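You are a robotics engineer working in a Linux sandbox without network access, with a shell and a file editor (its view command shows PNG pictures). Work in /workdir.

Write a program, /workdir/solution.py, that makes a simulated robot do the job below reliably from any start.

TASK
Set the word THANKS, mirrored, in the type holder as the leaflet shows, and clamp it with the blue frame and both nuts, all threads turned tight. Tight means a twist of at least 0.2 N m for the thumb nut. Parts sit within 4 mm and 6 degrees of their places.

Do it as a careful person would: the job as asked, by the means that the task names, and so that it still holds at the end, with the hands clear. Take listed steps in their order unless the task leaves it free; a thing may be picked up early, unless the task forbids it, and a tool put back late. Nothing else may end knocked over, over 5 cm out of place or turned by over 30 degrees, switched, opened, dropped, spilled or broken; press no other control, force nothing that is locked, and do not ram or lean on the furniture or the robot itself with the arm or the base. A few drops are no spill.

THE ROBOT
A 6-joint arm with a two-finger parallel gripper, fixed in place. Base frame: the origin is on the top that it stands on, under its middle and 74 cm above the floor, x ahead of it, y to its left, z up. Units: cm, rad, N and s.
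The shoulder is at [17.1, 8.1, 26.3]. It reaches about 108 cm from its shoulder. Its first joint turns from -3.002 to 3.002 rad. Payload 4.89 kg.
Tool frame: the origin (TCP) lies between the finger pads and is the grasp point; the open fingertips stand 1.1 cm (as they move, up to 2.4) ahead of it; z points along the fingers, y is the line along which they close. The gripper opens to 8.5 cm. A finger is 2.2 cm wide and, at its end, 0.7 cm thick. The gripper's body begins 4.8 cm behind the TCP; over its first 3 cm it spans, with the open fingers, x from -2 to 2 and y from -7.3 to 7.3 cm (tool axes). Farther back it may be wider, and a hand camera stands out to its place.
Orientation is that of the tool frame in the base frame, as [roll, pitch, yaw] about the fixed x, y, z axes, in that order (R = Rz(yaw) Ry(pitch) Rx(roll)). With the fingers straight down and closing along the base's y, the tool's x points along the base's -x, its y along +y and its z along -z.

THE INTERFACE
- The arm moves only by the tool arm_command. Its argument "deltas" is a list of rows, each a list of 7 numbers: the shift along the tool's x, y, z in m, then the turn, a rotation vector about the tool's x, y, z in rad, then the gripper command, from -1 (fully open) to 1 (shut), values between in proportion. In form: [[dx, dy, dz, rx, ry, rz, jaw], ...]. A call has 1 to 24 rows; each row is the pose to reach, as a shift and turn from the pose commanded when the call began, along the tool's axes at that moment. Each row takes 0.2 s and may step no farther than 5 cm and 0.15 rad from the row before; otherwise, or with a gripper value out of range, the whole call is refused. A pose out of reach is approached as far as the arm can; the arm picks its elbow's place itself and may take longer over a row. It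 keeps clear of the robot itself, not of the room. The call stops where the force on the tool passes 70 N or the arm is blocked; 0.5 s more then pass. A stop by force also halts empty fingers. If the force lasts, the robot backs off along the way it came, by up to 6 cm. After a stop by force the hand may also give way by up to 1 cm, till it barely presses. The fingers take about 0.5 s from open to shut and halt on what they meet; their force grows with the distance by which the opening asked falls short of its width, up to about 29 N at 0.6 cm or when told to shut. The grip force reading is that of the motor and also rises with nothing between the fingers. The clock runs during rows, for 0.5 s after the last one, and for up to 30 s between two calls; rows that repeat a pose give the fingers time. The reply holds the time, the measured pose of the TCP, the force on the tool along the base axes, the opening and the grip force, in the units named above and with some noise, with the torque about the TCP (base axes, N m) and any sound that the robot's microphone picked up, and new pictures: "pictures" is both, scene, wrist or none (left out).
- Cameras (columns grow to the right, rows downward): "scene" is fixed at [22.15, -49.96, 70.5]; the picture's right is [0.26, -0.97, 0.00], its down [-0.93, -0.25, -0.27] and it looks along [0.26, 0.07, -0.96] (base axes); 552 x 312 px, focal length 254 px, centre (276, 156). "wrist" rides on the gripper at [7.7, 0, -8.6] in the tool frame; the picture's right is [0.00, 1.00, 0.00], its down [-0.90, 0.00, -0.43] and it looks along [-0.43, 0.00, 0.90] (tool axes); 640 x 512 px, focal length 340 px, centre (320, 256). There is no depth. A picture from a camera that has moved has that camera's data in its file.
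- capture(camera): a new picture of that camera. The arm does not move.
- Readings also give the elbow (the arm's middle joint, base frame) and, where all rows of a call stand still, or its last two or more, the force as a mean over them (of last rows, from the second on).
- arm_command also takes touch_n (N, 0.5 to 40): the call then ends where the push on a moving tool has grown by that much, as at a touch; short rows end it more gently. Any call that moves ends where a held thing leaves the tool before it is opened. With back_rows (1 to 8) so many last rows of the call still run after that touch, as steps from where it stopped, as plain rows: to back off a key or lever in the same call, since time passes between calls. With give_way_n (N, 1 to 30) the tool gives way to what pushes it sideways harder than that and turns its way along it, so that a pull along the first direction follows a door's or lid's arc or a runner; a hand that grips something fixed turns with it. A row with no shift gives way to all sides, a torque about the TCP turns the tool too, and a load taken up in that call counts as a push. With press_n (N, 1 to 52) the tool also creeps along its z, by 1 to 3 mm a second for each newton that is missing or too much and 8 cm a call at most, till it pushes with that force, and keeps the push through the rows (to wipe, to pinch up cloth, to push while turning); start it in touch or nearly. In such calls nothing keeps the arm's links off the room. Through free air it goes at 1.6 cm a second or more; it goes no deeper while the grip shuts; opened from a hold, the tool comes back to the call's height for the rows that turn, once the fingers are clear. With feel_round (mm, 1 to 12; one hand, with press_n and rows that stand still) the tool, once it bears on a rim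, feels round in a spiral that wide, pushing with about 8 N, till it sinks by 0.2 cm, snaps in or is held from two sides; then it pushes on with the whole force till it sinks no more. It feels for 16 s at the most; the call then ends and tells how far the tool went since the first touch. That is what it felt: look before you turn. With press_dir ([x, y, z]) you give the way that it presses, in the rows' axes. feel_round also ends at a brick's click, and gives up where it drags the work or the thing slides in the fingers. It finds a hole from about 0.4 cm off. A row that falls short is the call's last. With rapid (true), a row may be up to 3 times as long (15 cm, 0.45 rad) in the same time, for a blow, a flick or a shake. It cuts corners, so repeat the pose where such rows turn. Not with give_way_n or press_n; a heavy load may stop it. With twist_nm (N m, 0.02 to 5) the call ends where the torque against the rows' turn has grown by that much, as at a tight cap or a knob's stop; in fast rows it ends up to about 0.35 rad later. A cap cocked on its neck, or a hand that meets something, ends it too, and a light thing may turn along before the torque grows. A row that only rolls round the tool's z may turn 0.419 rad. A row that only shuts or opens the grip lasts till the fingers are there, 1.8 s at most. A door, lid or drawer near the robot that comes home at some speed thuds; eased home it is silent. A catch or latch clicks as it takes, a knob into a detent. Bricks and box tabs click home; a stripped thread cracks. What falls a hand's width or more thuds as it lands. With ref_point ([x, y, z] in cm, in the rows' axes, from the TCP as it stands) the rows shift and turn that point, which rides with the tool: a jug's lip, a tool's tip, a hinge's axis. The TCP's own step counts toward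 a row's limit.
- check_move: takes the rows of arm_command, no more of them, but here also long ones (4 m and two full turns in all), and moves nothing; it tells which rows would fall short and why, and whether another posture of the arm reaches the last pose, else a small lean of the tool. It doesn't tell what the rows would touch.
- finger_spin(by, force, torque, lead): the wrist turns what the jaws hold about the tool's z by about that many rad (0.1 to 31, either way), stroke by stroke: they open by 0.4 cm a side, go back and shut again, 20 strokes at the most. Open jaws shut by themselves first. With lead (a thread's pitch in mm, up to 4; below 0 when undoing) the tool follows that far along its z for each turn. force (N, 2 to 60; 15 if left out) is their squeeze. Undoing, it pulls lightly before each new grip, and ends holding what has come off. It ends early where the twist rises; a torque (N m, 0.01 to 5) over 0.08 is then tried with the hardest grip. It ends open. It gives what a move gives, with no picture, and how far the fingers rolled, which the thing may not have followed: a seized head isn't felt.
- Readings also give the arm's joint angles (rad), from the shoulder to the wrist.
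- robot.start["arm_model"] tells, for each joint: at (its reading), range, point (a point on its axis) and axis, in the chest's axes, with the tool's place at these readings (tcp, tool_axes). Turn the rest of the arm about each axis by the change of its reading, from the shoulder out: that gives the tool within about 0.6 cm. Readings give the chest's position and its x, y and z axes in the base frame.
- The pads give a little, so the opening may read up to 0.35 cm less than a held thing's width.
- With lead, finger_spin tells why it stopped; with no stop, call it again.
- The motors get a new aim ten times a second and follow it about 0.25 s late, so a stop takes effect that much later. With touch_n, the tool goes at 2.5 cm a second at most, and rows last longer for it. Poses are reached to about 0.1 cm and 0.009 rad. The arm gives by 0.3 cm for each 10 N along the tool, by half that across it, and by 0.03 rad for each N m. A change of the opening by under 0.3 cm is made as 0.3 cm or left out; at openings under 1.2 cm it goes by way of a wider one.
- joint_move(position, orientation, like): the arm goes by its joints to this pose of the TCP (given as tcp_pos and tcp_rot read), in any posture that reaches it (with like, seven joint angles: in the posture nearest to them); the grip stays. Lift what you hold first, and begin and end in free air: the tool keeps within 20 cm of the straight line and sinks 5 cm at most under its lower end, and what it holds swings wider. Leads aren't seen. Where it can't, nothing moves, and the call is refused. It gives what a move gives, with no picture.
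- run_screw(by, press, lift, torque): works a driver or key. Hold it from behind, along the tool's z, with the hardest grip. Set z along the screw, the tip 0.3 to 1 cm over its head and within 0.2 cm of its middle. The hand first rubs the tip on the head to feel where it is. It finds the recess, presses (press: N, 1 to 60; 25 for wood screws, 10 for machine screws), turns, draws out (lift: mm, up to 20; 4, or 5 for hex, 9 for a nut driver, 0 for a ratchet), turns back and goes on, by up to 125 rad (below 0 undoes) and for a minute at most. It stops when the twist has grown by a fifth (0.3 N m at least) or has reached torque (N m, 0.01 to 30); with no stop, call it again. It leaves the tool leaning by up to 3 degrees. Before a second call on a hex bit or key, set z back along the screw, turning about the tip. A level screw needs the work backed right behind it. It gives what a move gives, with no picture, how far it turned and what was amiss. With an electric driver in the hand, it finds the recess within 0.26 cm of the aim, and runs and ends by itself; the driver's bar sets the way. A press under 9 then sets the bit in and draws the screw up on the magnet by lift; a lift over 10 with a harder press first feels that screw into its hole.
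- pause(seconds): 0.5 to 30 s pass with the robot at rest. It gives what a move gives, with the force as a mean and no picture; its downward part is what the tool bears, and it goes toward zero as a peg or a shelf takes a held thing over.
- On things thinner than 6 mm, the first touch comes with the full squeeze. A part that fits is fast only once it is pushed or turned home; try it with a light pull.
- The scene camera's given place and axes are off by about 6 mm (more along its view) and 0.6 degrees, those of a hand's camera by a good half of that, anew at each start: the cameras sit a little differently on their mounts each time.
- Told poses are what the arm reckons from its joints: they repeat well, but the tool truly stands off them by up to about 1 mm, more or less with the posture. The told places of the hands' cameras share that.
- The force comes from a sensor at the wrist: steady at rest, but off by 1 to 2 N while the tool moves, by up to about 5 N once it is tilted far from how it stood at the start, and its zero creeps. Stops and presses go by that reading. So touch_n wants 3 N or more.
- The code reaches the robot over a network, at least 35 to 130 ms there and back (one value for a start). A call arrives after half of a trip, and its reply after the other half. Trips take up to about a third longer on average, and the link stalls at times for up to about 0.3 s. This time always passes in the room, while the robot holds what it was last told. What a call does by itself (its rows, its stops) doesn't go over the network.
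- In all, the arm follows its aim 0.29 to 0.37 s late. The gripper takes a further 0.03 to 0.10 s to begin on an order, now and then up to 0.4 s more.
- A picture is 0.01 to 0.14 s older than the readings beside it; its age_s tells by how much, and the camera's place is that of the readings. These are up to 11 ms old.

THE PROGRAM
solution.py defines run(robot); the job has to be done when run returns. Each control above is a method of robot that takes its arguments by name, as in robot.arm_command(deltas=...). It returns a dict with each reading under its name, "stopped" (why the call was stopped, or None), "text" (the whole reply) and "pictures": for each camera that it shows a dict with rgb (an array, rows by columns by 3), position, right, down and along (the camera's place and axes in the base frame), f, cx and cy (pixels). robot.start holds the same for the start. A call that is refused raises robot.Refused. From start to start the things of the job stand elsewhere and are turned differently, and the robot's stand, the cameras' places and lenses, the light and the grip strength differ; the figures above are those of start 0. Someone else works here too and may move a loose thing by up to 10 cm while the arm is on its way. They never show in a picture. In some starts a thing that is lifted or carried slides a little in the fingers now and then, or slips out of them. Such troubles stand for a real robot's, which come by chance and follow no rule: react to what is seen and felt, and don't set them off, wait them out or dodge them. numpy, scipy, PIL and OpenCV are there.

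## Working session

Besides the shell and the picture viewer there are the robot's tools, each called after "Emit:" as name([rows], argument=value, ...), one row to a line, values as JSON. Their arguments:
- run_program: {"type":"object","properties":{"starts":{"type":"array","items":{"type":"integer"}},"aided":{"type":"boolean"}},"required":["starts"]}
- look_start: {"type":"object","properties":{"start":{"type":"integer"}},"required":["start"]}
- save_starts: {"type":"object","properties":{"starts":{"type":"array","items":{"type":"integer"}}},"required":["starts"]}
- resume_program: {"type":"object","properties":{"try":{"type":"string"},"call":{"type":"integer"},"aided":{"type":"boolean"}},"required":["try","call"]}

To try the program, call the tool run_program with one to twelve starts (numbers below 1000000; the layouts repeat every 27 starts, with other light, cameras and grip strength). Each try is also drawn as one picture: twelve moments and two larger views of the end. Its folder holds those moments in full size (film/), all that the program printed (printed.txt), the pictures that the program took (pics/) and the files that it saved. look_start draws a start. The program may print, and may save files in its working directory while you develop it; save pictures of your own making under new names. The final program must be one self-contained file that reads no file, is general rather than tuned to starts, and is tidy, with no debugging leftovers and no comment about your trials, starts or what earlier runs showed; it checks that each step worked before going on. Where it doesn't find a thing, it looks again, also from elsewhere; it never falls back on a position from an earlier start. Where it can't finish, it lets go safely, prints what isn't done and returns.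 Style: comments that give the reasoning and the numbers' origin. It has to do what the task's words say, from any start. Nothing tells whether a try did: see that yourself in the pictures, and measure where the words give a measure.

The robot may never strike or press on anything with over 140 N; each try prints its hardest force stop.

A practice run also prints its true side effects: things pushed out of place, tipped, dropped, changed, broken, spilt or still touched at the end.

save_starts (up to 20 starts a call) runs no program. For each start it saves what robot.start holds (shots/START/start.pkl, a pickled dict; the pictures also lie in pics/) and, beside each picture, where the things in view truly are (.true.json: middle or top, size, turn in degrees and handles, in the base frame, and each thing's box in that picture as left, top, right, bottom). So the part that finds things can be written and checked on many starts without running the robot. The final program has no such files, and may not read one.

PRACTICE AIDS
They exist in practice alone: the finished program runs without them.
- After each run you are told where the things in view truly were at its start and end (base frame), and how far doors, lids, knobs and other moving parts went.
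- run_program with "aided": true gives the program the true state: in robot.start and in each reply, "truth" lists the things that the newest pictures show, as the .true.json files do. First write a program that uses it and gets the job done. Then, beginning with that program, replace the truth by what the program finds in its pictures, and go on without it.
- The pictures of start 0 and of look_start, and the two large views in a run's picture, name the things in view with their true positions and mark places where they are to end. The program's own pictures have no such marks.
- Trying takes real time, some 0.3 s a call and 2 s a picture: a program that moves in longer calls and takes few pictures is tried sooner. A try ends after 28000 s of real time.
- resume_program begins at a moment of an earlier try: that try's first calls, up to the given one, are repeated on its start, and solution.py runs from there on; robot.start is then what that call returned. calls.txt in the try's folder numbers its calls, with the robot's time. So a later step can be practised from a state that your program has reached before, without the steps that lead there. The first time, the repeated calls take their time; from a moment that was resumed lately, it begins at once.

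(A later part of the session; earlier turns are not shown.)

```bash
cd /workdir && cat src/c_parts.py src/d_camera.py
```

```text
# ---------------------------------------------------------------- the parts
# All sizes were measured by fitting these outlines to close pictures from many sides.

def outline(points, z, spacing, margin=0.0):
    """Samples (place, direction) along a closed polygon at height z."""
    points = np.array(points, float)
    rows = []
    for a, b in zip(points, np.roll(points, -1, axis=0)):
        length = norm(b - a)
        count = int(round((length - 2 * margin) / spacing))
        for t in (np.arange(count) + 0.5) / max(count, 1):
            rows.append([*(a + (b - a) * (margin + t * (length - 2 * margin)) / length), z, *((b - a) / length), 0])
    return np.array(rows)


def rectangle(hx, hy):
    return [(hx, hy), (-hx, hy), (-hx, -hy), (hx, -hy)]


def circle(x, radius, z, count):
    return np.array([[x + radius * np.cos(a), radius * np.sin(a), z, -np.sin(a), np.cos(a), 0] for a in ring(count)])


def uprights(hx, hy, heights):
    return np.array([[x, y, z, 0, 0, 1] for x, y in rectangle(hx, hy) for z in heights])


def walls(outer_x, outer_y, inner_x, inner_y, z):
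    """A plate with a rectangular opening, as four boxes."""
    return ([box(outer_x, (s * inner_y, s * outer_y), z) for s in (1, -1)]
            + [box((s * inner_x, s * outer_x), outer_y, z) for s in (1, -1)])


class Shape:
    """A part's edges and the boxes that it fills.  `bold` edges are plain in any light
    and lead the fit; `bright` edges are bold ones with the brighter side to their left.
    The parts that are handled also have a colour, a height, the width by which they are
    set, and the turns about their z that leave them looking the same."""

    def __init__(self, name, solids, bold=(), fine=(), bright=(), colour=None, top=0.0, width=0.0, turns=(0.0,)):
        self.name, self.colour, self.top, self.width, self.turns = name, colour, top, width, turns
        groups = [(g, kind) for kind, gs in enumerate((fine, bold, bright)) for g in gs]
        self.edges = np.vstack([g for g, _ in groups])
        self.kind = np.concatenate([[kind] * len(g) for g, kind in groups])
        self.solids = self.hides = solids


POCKET_X, POCKET_Y, POCKET_FLOOR, PLATE_TOP = 6.53, 1.55, 0.8, 1.4
STUD_X, STUD_TOP = 10.45, 3.2
STUDS = [("S", -STUD_X), ("spacer", STUD_X)]
HOLDER = Shape(
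    "holder",
    [box(12.4, 2.9, (0, 0.75)), box(1.15, (3, 4.7), (0, 2.1)), box(1.05, (4.7, 13.5), (0, 2.3))]
    + walls(12.07, 2.11, POCKET_X, POCKET_Y, (0, PLATE_TOP))
    + [box((s * STUD_X - 0.3, s * STUD_X + 0.3), 0.3, (0, 3.1)) for s in (1, -1)],
    bold=[outline(rectangle(12.47, 2.93), 0.76, 0.4, 0.25)],
    fine=[outline(rectangle(12.07, 2.11), PLATE_TOP, 0.5, 0.25)]
    + [outline(rectangle(POCKET_X, POCKET_Y), z, 0.35, 0.2) for z in (PLATE_TOP, POCKET_FLOOR)]
    + [circle(s * STUD_X, 0.195, 3.13, 10) for s in (1, -1)])

FRAME_LAID, FRAME_SEAT = 1.2, 1.45   # its underside on its wooden rest and on the holder
FRAME = Shape(
    "frame", walls(11.8, 2.0, 6.57, 1.16, (0, 0.43)), colour="blue", top=0.5, width=4.0, turns=ring(2),
    bold=[outline(rectangle(11.87, 2.02), 0.44, 0.4, 0.25), outline(rectangle(6.57, 1.16), 0.44, 0.35, 0.2)],
    fine=[outline(rectangle(11.8, 2.0), 0, 0.5, 0.25), outline(rectangle(6.57, 1.16), 0, 0.5, 0.2)]
    + [circle(s * STUD_X, 0.336, 0.44, 14) for s in (1, -1)])

REST_SOLIDS = [box(8.4, 1.1, (0, 1.15))] + [box((s * 7.0, s * 8.4), 3.5, (0, 1.15)) for s in (1, -1)]

NUT_RADIUS, NUT_HIGH = 1.29, 1.3
NUT_START, NUT_SEAT = 2.53, 1.95   # its underside where the thread begins, and on the frame
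NUT = Shape(
    "nut", [box(x, y, (0, NUT_HIGH)) for x, y in ((1.25, 0.5), (0.95, 0.95), (0.5, 1.25))],
    colour="grey", top=NUT_HIGH, width=2 * NUT_RADIUS, turns=ring(24),
    bold=[circle(0, NUT_RADIUS, NUT_HIGH, 40), circle(0, 0.32, NUT_HIGH, 20)])
NUT.hides = []

BOARD_FLOOR = 0.8   # the wooden board; the rims on two of its sides are 1.2 high
BOARD = Shape(
    "board", [box(10.5, 9.5, (0, BOARD_FLOOR))] + [box((s * 9.8, s * 10.5), 9.5, (0, 1.2)) for s in (1, -1)],
    bold=[outline(rectangle(10.5, 9.5), 0.9, 0.8, 0.5)])

# The leaflet stands on its front edge, along x, and leans back towards +y on two props.
LEAFLET_SHEET = Pose(R=turn(x=-np.arctan2(16, 26.5)))
LEAFLET = Shape("leaflet", [], bold=[outline([(21, 31), (-21, 31), (-21, 0), (21, 0)], 0, 1.0, 0.5)])
LEAFLET.edges = np.hstack([(LEAFLET_SHEET @ Pose(R=turn(x=np.pi / 2))) @ part for part in np.hsplit(LEAFLET.edges, 2)])
LEAFLET_SOLIDS = [(LEAFLET_SHEET, box(21, (0, 0.6), (0, 31))), (Pose(), box(21, (0, 19.3), (0, 0.5))),
                  (Pose(), box(15, (6, 19.3), (0, 9))), (Pose(), box(15, (11, 19.3), (0, 18)))]

# The faces of the type, mirrored as they are cast, in tenths of a mm; the head is
# towards +y.  Outlines run anticlockwise, the A's hole clockwise.
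HALF_S = [(-57, 50), (-34, 33), (-25, 44), (-14, 49), (0, 51), (12, 50), (22, 46), (30, 37), (30, 30), (22, 22),
          (13, 18), (-24, 12), (-42, 2), (-56, -13), (-62, -33), (-56, -54), (-40, -71), (-22, -79), (0, -82),
          (24, -78), (45, -67)]
FACES = {
    "S": [HALF_S + [(-x, -y) for x, y in HALF_S]],
    "K": [[(-79, 82), (-3, 12), (-79, -77), (-79, -82), (-42, -82), (21, -9), (48, -33), (48, -82), (79, -82),
           (79, 82), (48, 82), (48, 10), (-35, 82)]],
    "N": [[(94, 82), (53, 82), (-63, -45), (-63, 82), (-94, 82), (-94, -82), (-53, -82), (63, 45), (63, -82),
           (94, -82)]],
    "A": [[(-20, 82), (-85, -82), (-52, -82), (-37, -47), (37, -47), (52, -82), (85, -82), (20, 82)],
          [(0, 50), (25, -16), (-25, -16)]],
    "H": [[(90, 82), (58, 82), (58, 15), (-58, 15), (-58, 82), (-90, 82), (-90, -82), (-58, -82), (-58, -15),
           (58, -15), (58, -82), (90, -82)]],
    "T": [[(74, 82), (-74, 82), (-74, 51), (-16, 51), (-16, -82), (16, -82), (16, 51), (74, 51)]],
    "E": [[(59, 82), (-59, 82), (-59, 51), (27, 51), (27, 15), (-44, 15), (-44, -16), (27, -16), (27, -51),
           (-59, -51), (-59, -82), (59, -82)]],
    "L": [[(54, 82), (22, 82), (22, -51), (-54, -51), (-54, -82), (54, -82)]],
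}
FOOT_Y, FOOT_HIGH, BODY_Y, FACE_Z = 1.5, 0.6, 1.1, 2.5


class Sort(Shape):
    """A piece of type: a foot that fills the pocket's width, a narrower body that the
    frame's window goes over, and, but for the spacer, a raised face on a dark ground."""

    def __init__(self, name, width, top):
        self.half = h = width / 2
        self.face = [np.array(line) / 100 for line in FACES.get(name, [])]
        body = [outline(rectangle(h, FOOT_Y - 0.01), z, 0.2, 0.15) for z in (0.03, FOOT_HIGH - 0.03)]
        body += [outline(rectangle(h - 0.01, BODY_Y - 0.01), top - 0.06, 0.2, 0.15),
                 uprights(h - 0.01, BODY_Y - 0.01, np.arange(0.85, top - 0.2, 0.2)),
                 uprights(h - 0.01, FOOT_Y - 0.01, (0.2, 0.4))]
        edges = dict(fine=body, bright=[outline(line, FACE_Z, 0.14) for line in self.face]) if self.face else dict(bold=body)
        super().__init__(name, [box(h, FOOT_Y, (0, FOOT_HIGH)), box(h, BODY_Y, (0, top))], **edges,
                         colour="dark" if name == "spacer" else "brass", top=top, width=2 * BODY_Y,
                         turns=ring(2 if name in ("S", "N", "H", "spacer") else 1))
        self.hides = [box(h - 0.02, FOOT_Y - 0.02, (0.04, FOOT_HIGH - 0.04)),
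                      box(h - 0.02, BODY_Y - 0.02, (0.04, top - 0.07))]


SORTS = {name: Sort(name, width, 2.3) for name, width in
         dict(S=1.6, K=1.9, N=2.2, A=2.0, H=2.1, T=1.8, E=1.5, L=1.4).items()}
SORTS["spacer"] = Sort("spacer", 1.2, 2.1)
BRASS = Sort("brass", 1.9, 2.35)   # a letter whose face cannot be seen
ROW = ["S", "K", "N", "A", "H", "T", "spacer"]   # along the holder's x; the handle is towards +y
ROW_START = -6.5


class Piece:
    """A part at a pose; `merit` is how well its shape met the pictures there."""

    def __init__(self, shape, pose, merit=0.0):
        self.shape, self.pose, self.merit = shape, pose, merit
        self.name = shape.name

    @property
    def centre(self):
        return self.pose @ [0, 0, self.shape.top / 2]

    @property
    def solids(self):
        return placed(self.pose, self.shape.solids)

    def carried_by(self, pose):
        return Piece(self.shape, pose @ self.pose, self.merit)


# ---------------------------------------------------------------- the hand camera

CAMERA_TILT = np.arctan2(0.43, 0.9025)
TOLD_MOUNT = Pose([7.68, 0, -8.6], turn(y=-CAMERA_TILT) @ turn(z=np.pi / 2))


def hand_boxes(opening):
    """What the camera sees of the fingers and their links, in the tool frame."""
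    o, tip = opening / 2, fingertip(opening)
    parts = [(1.1, (o, o + 0.7), (tip - 4.3, tip)), (1.1, (o + 0.3, o + 1.25), (tip - 4.3, tip - 1.2)),
             (1.6, (o, o + 2.4), (tip - 7, tip - 3.9)), (1.6, (o, o + 4), (-7.5, tip - 4.7)),
             (1.6, (o, 7.3), (-7.5, -4.5)), (2.0, (0, o), (-7.5, -5.2))]
    return [box(x, (s * y[0], s * y[1]), z) for x, y, z in parts for s in (1, -1)]


def hidden(points, eye, solids):
    """Which points have a box between them and the eye."""
    out = np.zeros(len(points), bool)
    for pose, solid in solids:
        start, way = (points - pose.p) @ pose.R, (eye - points) @ pose.R + 1e-9
        low, high = (solid[0] + 0.004 - start) / way, (solid[1] - 0.004 - start) / way
        enter, leave = np.minimum(low, high).max(1), np.maximum(low, high).min(1)
        out |= (enter < leave) & (leave > 0) & (enter < 1)
    return out


class View:
    """A picture of the hand camera and where it was taken."""

    def __init__(self, picture, tool, opening, mount):
        self.image = picture["rgb"].astype(np.float32)
        self.f, self.centre = picture["f"], np.array([picture["cx"], picture["cy"]]) - 0.5
        self.size = np.array(self.image.shape[1::-1])
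        self.tool, self.hand = tool, placed(tool, hand_boxes(opening))
        self.colours = {}
        self.remount(mount)

    def remount(self, mount):
        self.camera = self.tool @ mount
        self.blocked = self.cover(self.hand, 5)

    def project(self, points):
        q = (np.asarray(points) - self.camera.p) @ self.camera.R
        return self.centre + self.f * q[..., :2] / np.maximum(q[..., 2:], 0.5)

    def ray(self, pixel):
        return self.camera.R @ np.r_[(np.asarray(pixel) - self.centre) / self.f, 1.0]

    def on_level(self, pixel, z):
        ray = self.ray(pixel)
        return self.camera.p + ray * (z - self.camera.p[2]) / ray[2]

    def in_picture(self, pixels, margin=4):
        return ((pixels > margin) & (pixels < self.size - 1 - margin)).all(-1)

    def shows(self, point, hiders=()):
        point = np.reshape(point, (1, 3))
        return bool(self.in_picture(self.project(point), 15)[0]
                    and not hidden(point, self.camera.p, self.hand + list(hiders))[0])

    def sample(self, pixels, image=None, method=cv2.INTER_LINEAR):
        pixels = pixels.astype(np.float32)
        return cv2.remap(self.image if image is None else image, pixels[..., 0], pixels[..., 1], method,
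                         borderMode=cv2.BORDER_REPLICATE)

    def cover(self, solids, grow=0):
        """The mask of the pixels that these boxes fill."""
        mask = np.zeros(self.image.shape[:2], np.uint8)
        for pose, solid in solids:
            hull = cv2.convexHull(np.round(self.project(pose @ corners(solid)) * 8).astype(np.int32))
            cv2.fillConvexPoly(mask, hull, 1, shift=3)
        return cv2.dilate(mask, np.ones((2 * grow + 1,) * 2, np.uint8)).astype(bool)


class Match:
    """A shape's edges looked up in a view, within `reach` pixels across each edge."""

    def __init__(self, view, shape, pose, reach, hiders=(), least_kind=0):
        points, ways = pose @ shape.edges[:, :3], shape.edges[:, 3:] @ pose.R.T
        pixels = view.project(points)
        keep = (shape.kind >= least_kind) & view.in_picture(pixels, reach + 3)
        keep &= ~hidden(points, view.camera.p, placed(pose, shape.hides) + view.hand + list(hiders))
        points, ways, pixels, self.kind = points[keep], ways[keep], pixels[keep], shape.kind[keep]
        self.miss = self.weight = np.zeros(0)
        self.by_pose = self.by_camera = np.zeros((0, 6))
        if not keep.any():
            return
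        along = view.project(points + 0.01 * ways) - pixels
        along /= np.linalg.norm(along, axis=1, keepdims=True) + 1e-9
        across = np.c_[along[:, 1], -along[:, 0]]   # to the left of the edge, as seen
        steps = np.arange(-reach - 2, reach + 2.01, 0.5)
        line = pixels[:, None] + steps[None, :, None] * across[:, None]
        profile = sum(view.sample(line + side * along[:, None], method=cv2.INTER_CUBIC) for side in (-1.2, 0, 1.2)) / 3
        slope = 2 * gaussian_filter1d(profile, 1.2, axis=1, order=1, mode="nearest")
        strength = np.where(self.kind[:, None] == 2, slope.sum(2) / np.sqrt(3), np.linalg.norm(slope, axis=2))
        inner = strength[:, 1:-1]
        peaks = (inner >= strength[:, :-2]) & (inner > strength[:, 2:]) & (abs(steps[1:-1]) <= reach)
        merit = inner * peaks * np.exp(-(steps[1:-1] / reach) ** 2)
        rows, best = np.arange(len(points)), merit.argmax(1) + 1
        a, b, c = (strength[rows, best + i] for i in (-1, 0, 1))
        found = merit.max(1) > 0
        self.miss = np.where(found, steps[best] + 0.25 * (a - c) / np.minimum(a - 2 * b + c, -1e-6), 0.0)
        self.weight = found * np.clip((b - 2) / (2 + 0.08 * profile.mean((1, 2))), 0, 1)
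        # How the edge moves across itself with a shift and turn of the part or the camera.
        q = (points - view.camera.p) @ view.camera.R
        g = view.f / q[:, 2:] * np.c_[across, -(across * q[:, :2]).sum(1) / q[:, 2]]
        self.by_camera = -np.c_[g, np.cross(q, g)]
        g = g @ view.camera.R.T
        self.by_pose = np.c_[g, np.cross(points - pose.p, g)]

    def agreement(self):
        """For each edge sample: 1 where a clear edge lies right on it."""
        return self.weight * np.exp(-(self.miss / 1.0) ** 2)


def robust_step(slopes, misses, weights, offset, spread, reach):
    """The least-squares step that outliers cannot pull far; `offset` is how far the
    unknowns already are from what was expected, within about `spread`."""
    step, scale = np.zeros(len(spread)), max(0.5, reach / 3)
    for i in range(4):
        # Neighbouring samples err together, so each counts as good to a pixel only.
        w = weights / (1 + ((misses - slopes @ step) / (scale * (2 if i == 0 else 1))) ** 2)
        step = np.linalg.solve(slopes.T @ (slopes * w[:, None]) + np.diag(1 / spread ** 2),
                               slopes.T @ (w * misses) - offset / spread ** 2)
    return step


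def lying(shift, turning):
    """How well a thing's pose is known when it lies on a level of known height."""
    return np.array([shift, shift, 1e-3, 1e-4, 1e-4, turning])


def fit(views, shape, start, spread, reaches, hiders=(), axes=np.eye(3)):
    """Pull a shape onto the edges in the views, the search narrowing as `reaches` says.
    `spread` is the start's uncertainty along and about `axes`.  Returns the pose and
    the share of the bold edges that were met."""
    pose, basis = start, np.kron(np.eye(2), axes)
    for reach in reaches:
        matches = [Match(view, shape, pose, reach, hiders, int(reach > 3)) for view in views]
        offset = np.r_[pose.p - start.p, turn_of(pose.R @ start.R.T)] @ basis
        step = basis @ robust_step(
            np.vstack([m.by_pose for m in matches]) @ basis, np.concatenate([m.miss for m in matches]),
            np.concatenate([m.weight for m in matches]), offset, np.asarray(spread, float), reach)
        pose = Pose(pose.p + step[:3], turn(*step[3:]) @ pose.R)
    met = np.concatenate([Match(view, shape, pose, 2, hiders, 1).agreement() for view in views])
    return pose, float(met.mean()) if len(met) >= 12 else 0.0


def calibrate(views, things):
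    """Find the camera's true place on the hand, which is some 5 mm off the told one.
    `things` are pairs of shape and rough pose, lying at known heights; only the right
    mount makes all views agree on them.  Returns the mount and the things' poses."""
    mount, poses = TOLD_MOUNT, [pose for _, pose in things]
    spread = np.r_[[0.4] * 3, [0.008] * 3, np.tile(lying(3.0, 0.3), len(things))]
    for reach in (24, 16, 12, 12, 8, 8, 6, 4, 3, 2, 2):
        slopes, misses, weights = [], [], []
        for view in views:
            view.remount(mount)
            for i, (shape, _) in enumerate(things):
                m = Match(view, shape, poses[i], reach, least_kind=int(reach > 3))
                block = np.zeros((len(m.miss), len(spread)))
                block[:, :6], block[:, 6 + 6 * i:12 + 6 * i] = m.by_camera, m.by_pose
                slopes.append(block)
                misses.append(m.miss)
                weights.append(m.weight)
        offset = np.r_[TOLD_MOUNT.step_to(mount), np.zeros(6 * len(things))]
        step = robust_step(np.vstack(slopes), np.concatenate(misses), np.concatenate(weights), offset, spread, reach)
        mount = mount.nudged(step[:6])
        poses = [Pose(pose.p + s[:3], turn(*s[3:]) @ pose.R) for pose, s in zip(poses, step[6:].reshape(-1, 6))]
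    for view in views:
        view.remount(mount)
    return mount, poses
```

```bash
cd /workdir && cat src/e_finding.py src/f_small.py
```

```text
# ---------------------------------------------------------------- finding the large things

def tint(image):
    """Logarithms of red to green, of blue to green, and of green: the first two stay the same in shade."""
    red, green, blue = np.log(cv2.GaussianBlur(image, (0, 0), 0.7) + 4).transpose(2, 0, 1)
    return np.array([red - green, blue - green, green])


def table_tint(views):
    """The green table is the reference that takes out the camera's colour cast and brightness."""
    t = np.hstack([tint(view.image)[:, ::4, ::4].reshape(3, -1) for view in views])
    return np.median(t[:, (t[0] < -0.1) & (t[1] > -0.45) & (t[1] < 0.2) & (t[2] > 3.5)], axis=1)


def colours(image, table):
    """Masks of the materials.  The limits lie midway between the tints measured on them."""
    red, blue, light = tint(image) - table[:, None, None]
    brass = (blue < -0.75) & (red - 0.4 * blue < 1.9) & (light > -1.1)
    brass = cv2.morphologyEx(brass.astype(np.uint8), cv2.MORPH_CLOSE, np.ones((3, 3), np.uint8)) > 0
    return dict(green=(red > -0.45) & (red < 0.14) & (abs(blue) < 0.2) & (light > -0.9),
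                wood=(red > 0.3) & (red < 0.75) & (blue < -0.07) & (blue > -0.62) & (light > -0.25),
                grey=(red > 0.15) & (red < 0.6) & (blue > -0.07) & (blue < 0.4) & (light > -1.5),
                blue=(blue > 0.55) & (red < 0.15) & (light > -2.2),
                brown=(red > 0.58) & (blue < 0.05) & (light < 0.2),
                dark=light < -0.85, brass=brass)


class TopView:
    """The views laid together on a level, as seen from straight above."""
    CELL = 0.4

    def __init__(self, views, hiders=(), x=(-28, 66), y=(-112, 22)):
        self.views, self.hiders = views, list(hiders)
        self.places = np.dstack(np.meshgrid(np.arange(*x, self.CELL), np.arange(*y, self.CELL)))
        self.levels = {}

    def sights(self, z):
        """For each view: where the cells lie in it, and how much it counts there."""
        if z not in self.levels:
            points = np.dstack([self.places, np.full(self.places.shape[:2], z)])
            self.levels[z] = []
            for view in self.views:
                pixels, ray = view.project(points), view.camera.p - points
                seen = view.in_picture(pixels) & (ray @ view.camera.R[:, 2] < 0)
                seen &= view.sample(pixels, view.blocked.astype(np.uint8), cv2.INTER_NEAREST) == 0
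                seen[seen] = ~hidden(points[seen], view.camera.p, self.hiders)
                self.levels[z].append((pixels, seen * (ray[..., 2] / np.linalg.norm(ray, axis=2)) ** 4))
        return self.levels[z]

    def share(self, colour, z):
        """For each cell: the share of the views that show this colour there."""
        total = sum(weight for _, weight in self.sights(z))
        found = sum(weight * view.sample(pixels, view.colours[colour].astype(np.float32))
                    for view, (pixels, weight) in zip(self.views, self.sights(z)))
        return (found / np.maximum(total, 0.02)).astype(np.float32)

    def cell(self, point):
        """The row and column of the cell under a point."""
        index = np.round((point[:2] - self.places[0, 0]) / self.CELL).astype(int)[::-1]
        return tuple(np.clip(index, 0, np.subtract(self.places.shape[:2], 1)))

    def depth_in(self, mask):
        """For each cell: how far it is from the nearest cell outside the mask."""
        return cv2.distanceTransform(mask.astype(np.uint8), cv2.DIST_L2, 5) * self.CELL

    def patch(self, reach):
        steps = np.arange(-np.ceil(reach / self.CELL), np.ceil(reach / self.CELL) + 1) * self.CELL
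        return np.dstack(np.meshgrid(steps, steps))

    def covered(self, solids, margin=0.0):
        """The cells under these boxes."""
        points = np.dstack([self.places, np.zeros(self.places.shape[:2])])
        mask = np.zeros(points.shape[:2], bool)
        for pose, solid in solids:
            mask |= distance_to((pose.inv() @ points)[..., :2], solid[:, :2]) < margin
        return mask

    def search(self, zones, yaws, within):
        """The place and yaw where a pattern is met best, and how well, from 0 to 1.  A zone
        is a colour, a level, and the rectangles (x range, y range) that show it."""
        boxes = [[box(x, y, 0)[:, :2] for x, y in areas] for _, _, areas in zones]
        patch = self.patch(max(np.linalg.norm(abs(b).max(0)) for group in boxes for b in group))
        layers = [self.share(colour, z) for colour, z, _ in zones]
        best = (0.0, Pose())
        for yaw in yaws:
            local, score = patch @ turn(z=yaw)[:2, :2], 0
            for layer, group in zip(layers, boxes):
                kernel = np.any([distance_to(local, b) <= 0 for b in group], axis=0).astype(np.float32)
                score = score + cv2.filter2D(layer, -1, kernel / kernel.sum(), borderType=cv2.BORDER_CONSTANT)
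            cell = np.unravel_index((score * within).argmax(), score.shape)
            if score[cell] / len(zones) > best[0]:
                best = (float(score[cell]) / len(zones), flat(*self.places[cell], 0, yaw))
        return best

    def table(self):
        """The outline of the table: the hull of the large green stretches."""
        green = cv2.morphologyEx((self.share("green", 0) > 0.6).astype(np.uint8), cv2.MORPH_OPEN, np.ones((5, 5)))
        _, labels, stats, _ = cv2.connectedComponentsWithStats(green)
        large = np.flatnonzero(stats[1:, cv2.CC_STAT_AREA] * self.CELL ** 2 > 150) + 1
        return cv2.convexHull(self.places[np.isin(labels, large)].astype(np.float32))

    def inside(self, hull):
        """For each cell: how far it lies inside this outline, below zero if outside."""
        a = hull[:, 0]
        along = np.roll(a, -1, axis=0) - a
        inward = np.c_[-along[:, 1], along[:, 0]] / np.linalg.norm(along, axis=1, keepdims=True)
        return (self.places @ inward.T - (a * inward).sum(1)).min(2)

    def spots(self, colour, floor):
        """Blobs of a small part's size, as (rank, point).  Those with bare floor all
        round them rank first; true parts reach 0.3 to 1."""
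        distance, z = np.linalg.norm(self.patch(3.4), axis=2), 1.7 if colour == "brass" else 1.3
        core, rim = distance < 1.0, (distance > 2.3) & (distance < 3.4)
        score = cv2.filter2D(self.share(colour, z), -1, core / core.sum() - rim / rim.sum())
        score = cv2.GaussianBlur(score, (0, 0), 1.0)
        peaks = (score == cv2.dilate(score, np.ones((9, 9), np.uint8))) & (score > 0.12)
        rank = score * (0.2 + cv2.filter2D(floor, -1, rim / rim.sum()))
        return [(float(r), np.r_[p, z]) for r, p in zip(rank[peaks], self.places[peaks])]


def border(x, y, near, far):
    """The strips round a rectangle, from near to far outside it."""
    return ([(x, (s * (y + near), s * (y + far))) for s in (1, -1)]
            + [((s * (x + near), s * (x + far)), y) for s in (1, -1)])


# What the large things look like from above; the steel may be anything from black to white.
HOLDER_LOOKS = [("grey", 0.9, [(12.2, 2.7)]), ("brown", 1.3, [(0.8, (8, 13))]),
                ("green", 0.9, border(12.5, 3.0, 0.5, 1.5))]
FRAME_LOOKS = [("blue", 1.6, [((s * 6.9, s * 11.6), 1.8) for s in (1, -1)]), ("blue", 1.6, border(6.5, 1.16, 0.1, 0.7))]
BOARD_LOOKS = [("wood", 0.9, border(9.2, 8.2, 0.0, 1.2)), ("green", 0.9, border(10.5, 9.5, 0.2, 1.4))]
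LEAFLET_LOOKS = [("grey", 0, [(20.5, (0.3, 2.5))]), ("green", 0, [(21, (-2.0, -0.3))]),
                 ("green", 0, [((s * 21.5, s * 23.5), (-1.0, 0.6)) for s in (1, -1)])]


# ---------------------------------------------------------------- finding the small parts

FACE_CELL = 0.08


def face_pattern(sort):
    """The top of a letter as a small picture, rows along y: 1 on the face, 0 on its ground."""
    size = np.round(np.array([sort.half, BODY_Y]) * 2 / FACE_CELL - 2).astype(int) // 2 * 2 + 1
    fine = np.zeros(size[::-1] * 8, np.uint8)
    lines = [np.round((line / FACE_CELL + size / 2) * 8 - 0.5).astype(np.int32) for line in sort.face]
    cv2.fillPoly(fine, lines, 255)
    small = cv2.resize(fine, tuple(map(int, size)), interpolation=cv2.INTER_AREA).astype(np.float32) / 255
    return cv2.GaussianBlur(small, (0, 0), 0.7)


PATTERNS = {name: face_pattern(sort) for name, sort in SORTS.items() if sort.face}


def face_picture(view, pose, size):
    """The plane of a letter's face as this view shows it.  The blue channel parts face from brass."""
    x, y = np.meshgrid(*[(np.arange(n) - (n - 1) / 2) * FACE_CELL for n in size])
    return view.sample(view.project(pose @ np.dstack([x, y, np.full(x.shape, FACE_Z)])))[..., 1:].mean(2)


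def facing(views, pose, hiders=()):
    """The views that show the face of a letter at this pose, the best first."""
    centre = pose @ [0, 0, FACE_Z]
    merit = [(view.camera.p - centre) @ pose.R[:, 2] / norm(view.camera.p - centre) ** 2 for view in views]
    rim = pose @ np.c_[rectangle(0.8, 0.8), [FACE_Z] * 4]
    return [view for m, view in sorted(zip(merit, views), key=lambda pair: -pair[0])
            if m * norm(view.camera.p - centre) > 0.35 and all(view.shows(p, hiders) for p in rim)]


def likeness(views, sort, pose):
    """How much the face seen at this pose is like the sort's, up to 1."""
    pattern = PATTERNS[sort.name]
    scores = [cv2.matchTemplate(face_picture(view, pose, np.add(pattern.shape[::-1], 2)), pattern,
                                cv2.TM_CCOEFF_NORMED).max() for view in facing(views, pose)[:3]]
    return float(np.mean(scores)) if scores else 0.0


def read_face(views, around, reach, yaws, hiders=()):
    """Look for a face within reach of a pose, in its plane.  Returns (likeness, pose) by letter."""
    views, size = facing(views, around, hiders)[:3], 2 * int((reach + BODY_Y) / FACE_CELL) + 1
    best = {name: (0.0, around) for name in PATTERNS}
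    for yaw in yaws if views else ():
        pose = around @ flat(0, 0, 0, yaw)
        pictures = [face_picture(view, pose, (size, size)) for view in views]
        for name, pattern in PATTERNS.items():
            score = sum(cv2.matchTemplate(p, pattern, cv2.TM_CCOEFF_NORMED) for p in pictures) / len(views)
            _, top, _, cell = cv2.minMaxLoc(score)
            if top > best[name][0]:
                best[name] = (top, pose @ flat(*(cell - (np.array(score.shape[::-1]) - 1) / 2) * FACE_CELL))
    return best


def part_mask(view, colour):
    """1 where a view shows a small part of this colour, -1 on table and board, else 0."""
    rest = ~(view.colours["green"] | view.colours["wood"])
    part = view.colours[colour] & rest
    if colour == "brass":   # a face has the colour of wood; its dark ground closes it in
        rest = cv2.morphologyEx(rest.astype(np.uint8), cv2.MORPH_CLOSE, np.ones((9, 9), np.uint8)) > 0
        rest &= ~view.colours["green"]
    return np.where(view.blocked, 0, part - 1.0 * ~rest).astype(np.float32)


# Ways in which a piece may lie, 20 to 30 degrees apart; half a turn about its own z changes nothing.
# On its side it is tilted by 90 degrees, on the edge of its foot by 103.
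LEANS = [turn(*(deg(tilt) * np.array([np.cos(a), np.sin(a), 0])))
         for tilt, count in ((0, 1), (22, 4), (45, 4), (68, 6), (90, 6), (103, 4), (125, 4), (158, 4), (180, 1))
         for a in ring(2 * count)[:count]]


def outline_guesses(views, sort, point, colour, count=8):
    """The poses near a point whose outlines best cover the part in all views."""
    cell, middle = 0.1, np.array([0, 0, 1.1])
    steps = np.arange(-42, 43) * cell
    windows = []
    for view in views:
        away = (view.camera.p - point) / norm(view.camera.p - point)
        u = np.cross(view.camera.R[:, 1], away)
        axes = np.array([u / norm(u), np.cross(away, u) / norm(u), away])
        grid = point + np.dstack(np.meshgrid(steps, steps)) @ axes[:2]
        windows.append((view.camera.p, axes, view.sample(view.project(grid), part_mask(view, colour))))
    guesses = []
    for R in (turn(z=yaw) @ lean for lean in LEANS for yaw in ring(30)):
        score, normal, right = 0.0, np.zeros((3, 3)), np.zeros(3)
        for eye, axes, mask in windows:
            shadow = np.zeros((49, 49), np.float32)
            for solid in sort.solids:
                q = (corners(solid) - middle) @ R.T @ axes.T
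                q = q[:, :2] / (1 - q[:, 2:] / norm(eye - point)) / cell + 24
                cv2.fillConvexPoly(shadow, cv2.convexHull((q * 8).astype(np.int32)), 1, shift=3)
            _, top, _, at = cv2.minMaxLoc(cv2.matchTemplate(mask, shadow, cv2.TM_CCORR))
            score += top
            # The piece's middle is the point nearest to the rays through its outlines.
            ray = point + (np.array(at) - 18) * cell @ axes[:2] - eye
            across = np.eye(3) - np.outer(ray, ray) / (ray @ ray)
            normal, right = normal + across, right + across @ eye
        centre = np.linalg.solve(normal + 1e-3 * np.eye(3), right + 1e-3 * point)
        guesses.append((score, Pose(centre - R @ middle, R)))
    chosen = []
    for _, pose in sorted(guesses, key=lambda g: -g[0]):
        if all(np.trace(pose.R.T @ other.R) < 2.8 for other in chosen):   # over 25 degrees apart
            chosen.append(pose)
            if len(chosen) == count:
                break
    return chosen


def outline_share(views, sort, pose, colour):
    """How well the outline at this pose and the part's colour cover each other, up to 1."""
    shares = []
    for view in views:
        mask, solids = part_mask(view, colour), placed(pose, sort.solids)
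        inner, outer = view.cover(solids), view.cover(solids, 5)
        rim = outer & ~inner
        if inner.any() and rim.any():
            shares.append(1 - (mask[inner] < 0).mean() - (mask[rim] > 0).mean())
    return float(np.mean(shares)) if shares else 0.0


FREELY = np.array([0.3, 0.3, 0.3, 0.2, 0.2, 0.2])   # how far a guess may be off, any way
SURE = 0.7   # the merit above which a part counts as recognised


def edge_share(views, shape, pose, hiders=()):
    """The share of a part's edges that the views show at this pose."""
    met = np.concatenate([Match(view, shape, pose, 2, hiders).agreement() for view in views])
    return float(met.mean()) if len(met) >= 20 else 0.0


def fitted(views, shape, guess, spread, hiders=()):
    """Fit a small part and judge it: by its edges, and by its face or else its outline."""
    pose, _ = fit(views, shape, guess, spread, (6, 4, 3, 2, 2), hiders)
    if shape.name in PATTERNS:
        other = likeness(views, shape, pose)
    else:
        other = outline_share(views, shape, pose, shape.colour)
    return Piece(shape, pose, (edge_share(views, shape, pose, hiders) + other) / 2)


def stood(views, piece, levels, hiders):
    """A piece that seems to stand nearly upright on a level does so exactly."""
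    level = min(levels, key=lambda z: abs(z - piece.pose.p[2]))
    if piece.pose.tilt > deg(7) or abs(level - piece.pose.p[2]) > 0.3:
        return piece
    return fitted(views, piece.shape, piece.pose.levelled().at_height(level), lying(0.3, 0.1), hiders)


def best_of(pieces):
    return max(pieces, key=lambda piece: piece.merit, default=None)


def likely_letters(reading):
    """The two letters that a face is most like, if it is like any."""
    ranked = sorted(reading.items(), key=lambda item: -item[1][0])[:2]
    return [(SORTS[name], pose) for name, (score, pose) in ranked if score > 0.5]


def examine_letter(views, point, levels, hiders):
    """The letter near a point, from close views.  Most stand upright on a known level."""
    found = [fitted(views, sort, guess, lying(0.3, 0.1), hiders) for level in levels
             for sort, guess in likely_letters(read_face(views, flat(*point[:2], level), 1.8, ring(60), hiders))]
    if found and best_of(found).merit > SURE:
        return best_of(found)
    blank = [fitted(views, BRASS, guess, FREELY, hiders) for guess in outline_guesses(views, BRASS, point, "brass")]
    yaws = np.add.outer([0, np.pi], deg([-18, -12, -6, 0, 6, 12, 18])).ravel()
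    for piece in blank:
        for sort, guess in likely_letters(read_face(views, piece.pose, 0.6, yaws, hiders)):
            found.append(fitted(views, sort, fit(views, sort, guess, FREELY, (6, 4, 3, 3), hiders)[0], FREELY, hiders))
    return stood(views, best_of(found) if found and best_of(found).merit > SURE else best_of(blank), levels, hiders)


def examine_spacer(views, point, levels, hiders):
    """The black spacer shows little but its outline, so of poses that fit about equally
    well, one in which it can lie still is taken."""
    sort = SORTS["spacer"]
    found = [stood(views, fitted(views, sort, guess, FREELY, hiders), levels, hiders)
             for guess in outline_guesses(views, sort, point, "dark")]
    return max(found, key=lambda piece: piece.merit + 0.05 * (abs(piece.pose.R[2, [0, 2]]).max() > np.cos(deg(6))))


def examine_nut(views, point, levels, hiders):
    found = []
    for level in levels:
        guess, _ = fit(views, NUT, flat(*point[:2], level), lying(0.8, 1e-4), (20, 14, 10, 8), hiders)
        found.append(fitted(views, NUT, guess, lying(0.3, 1e-4), hiders))
    if best_of(found).merit < SURE:   # it may lean on something
        for piece in list(found):
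            guess, _ = fit(views, NUT, piece.pose, FREELY, (12, 10, 8, 8, 6), hiders)
            found.append(stood(views, fitted(views, NUT, guess, FREELY, hiders), levels, hiders))
    return best_of(found)


def examine_frame(views, point, levels, hiders):
    top = TopView(views, hiders)
    _, guess = top.search(FRAME_LOOKS, ring(120)[:60], np.linalg.norm(top.places - point[:2], axis=2) < 14)
    found = []
    for level in (0, FRAME_LAID, 2.5):
        pose, _ = fit(views, FRAME, guess.at_height(level), [1, 1, 1, 0.1, 0.1, 0.1], (24, 16, 12, 8, 6, 4, 3, 2), hiders)
        if pose.tilt < deg(1.5) and abs(pose.p[2] - level) < 0.2:
            pose, _ = fit(views, FRAME, pose.levelled().at_height(level), lying(0.3, 0.02), (4, 3, 2), hiders)
        found.append(Piece(FRAME, pose, fit(views, FRAME, pose, lying(0.01, 1e-4), (2,), hiders)[1]))
    return best_of(found)
```

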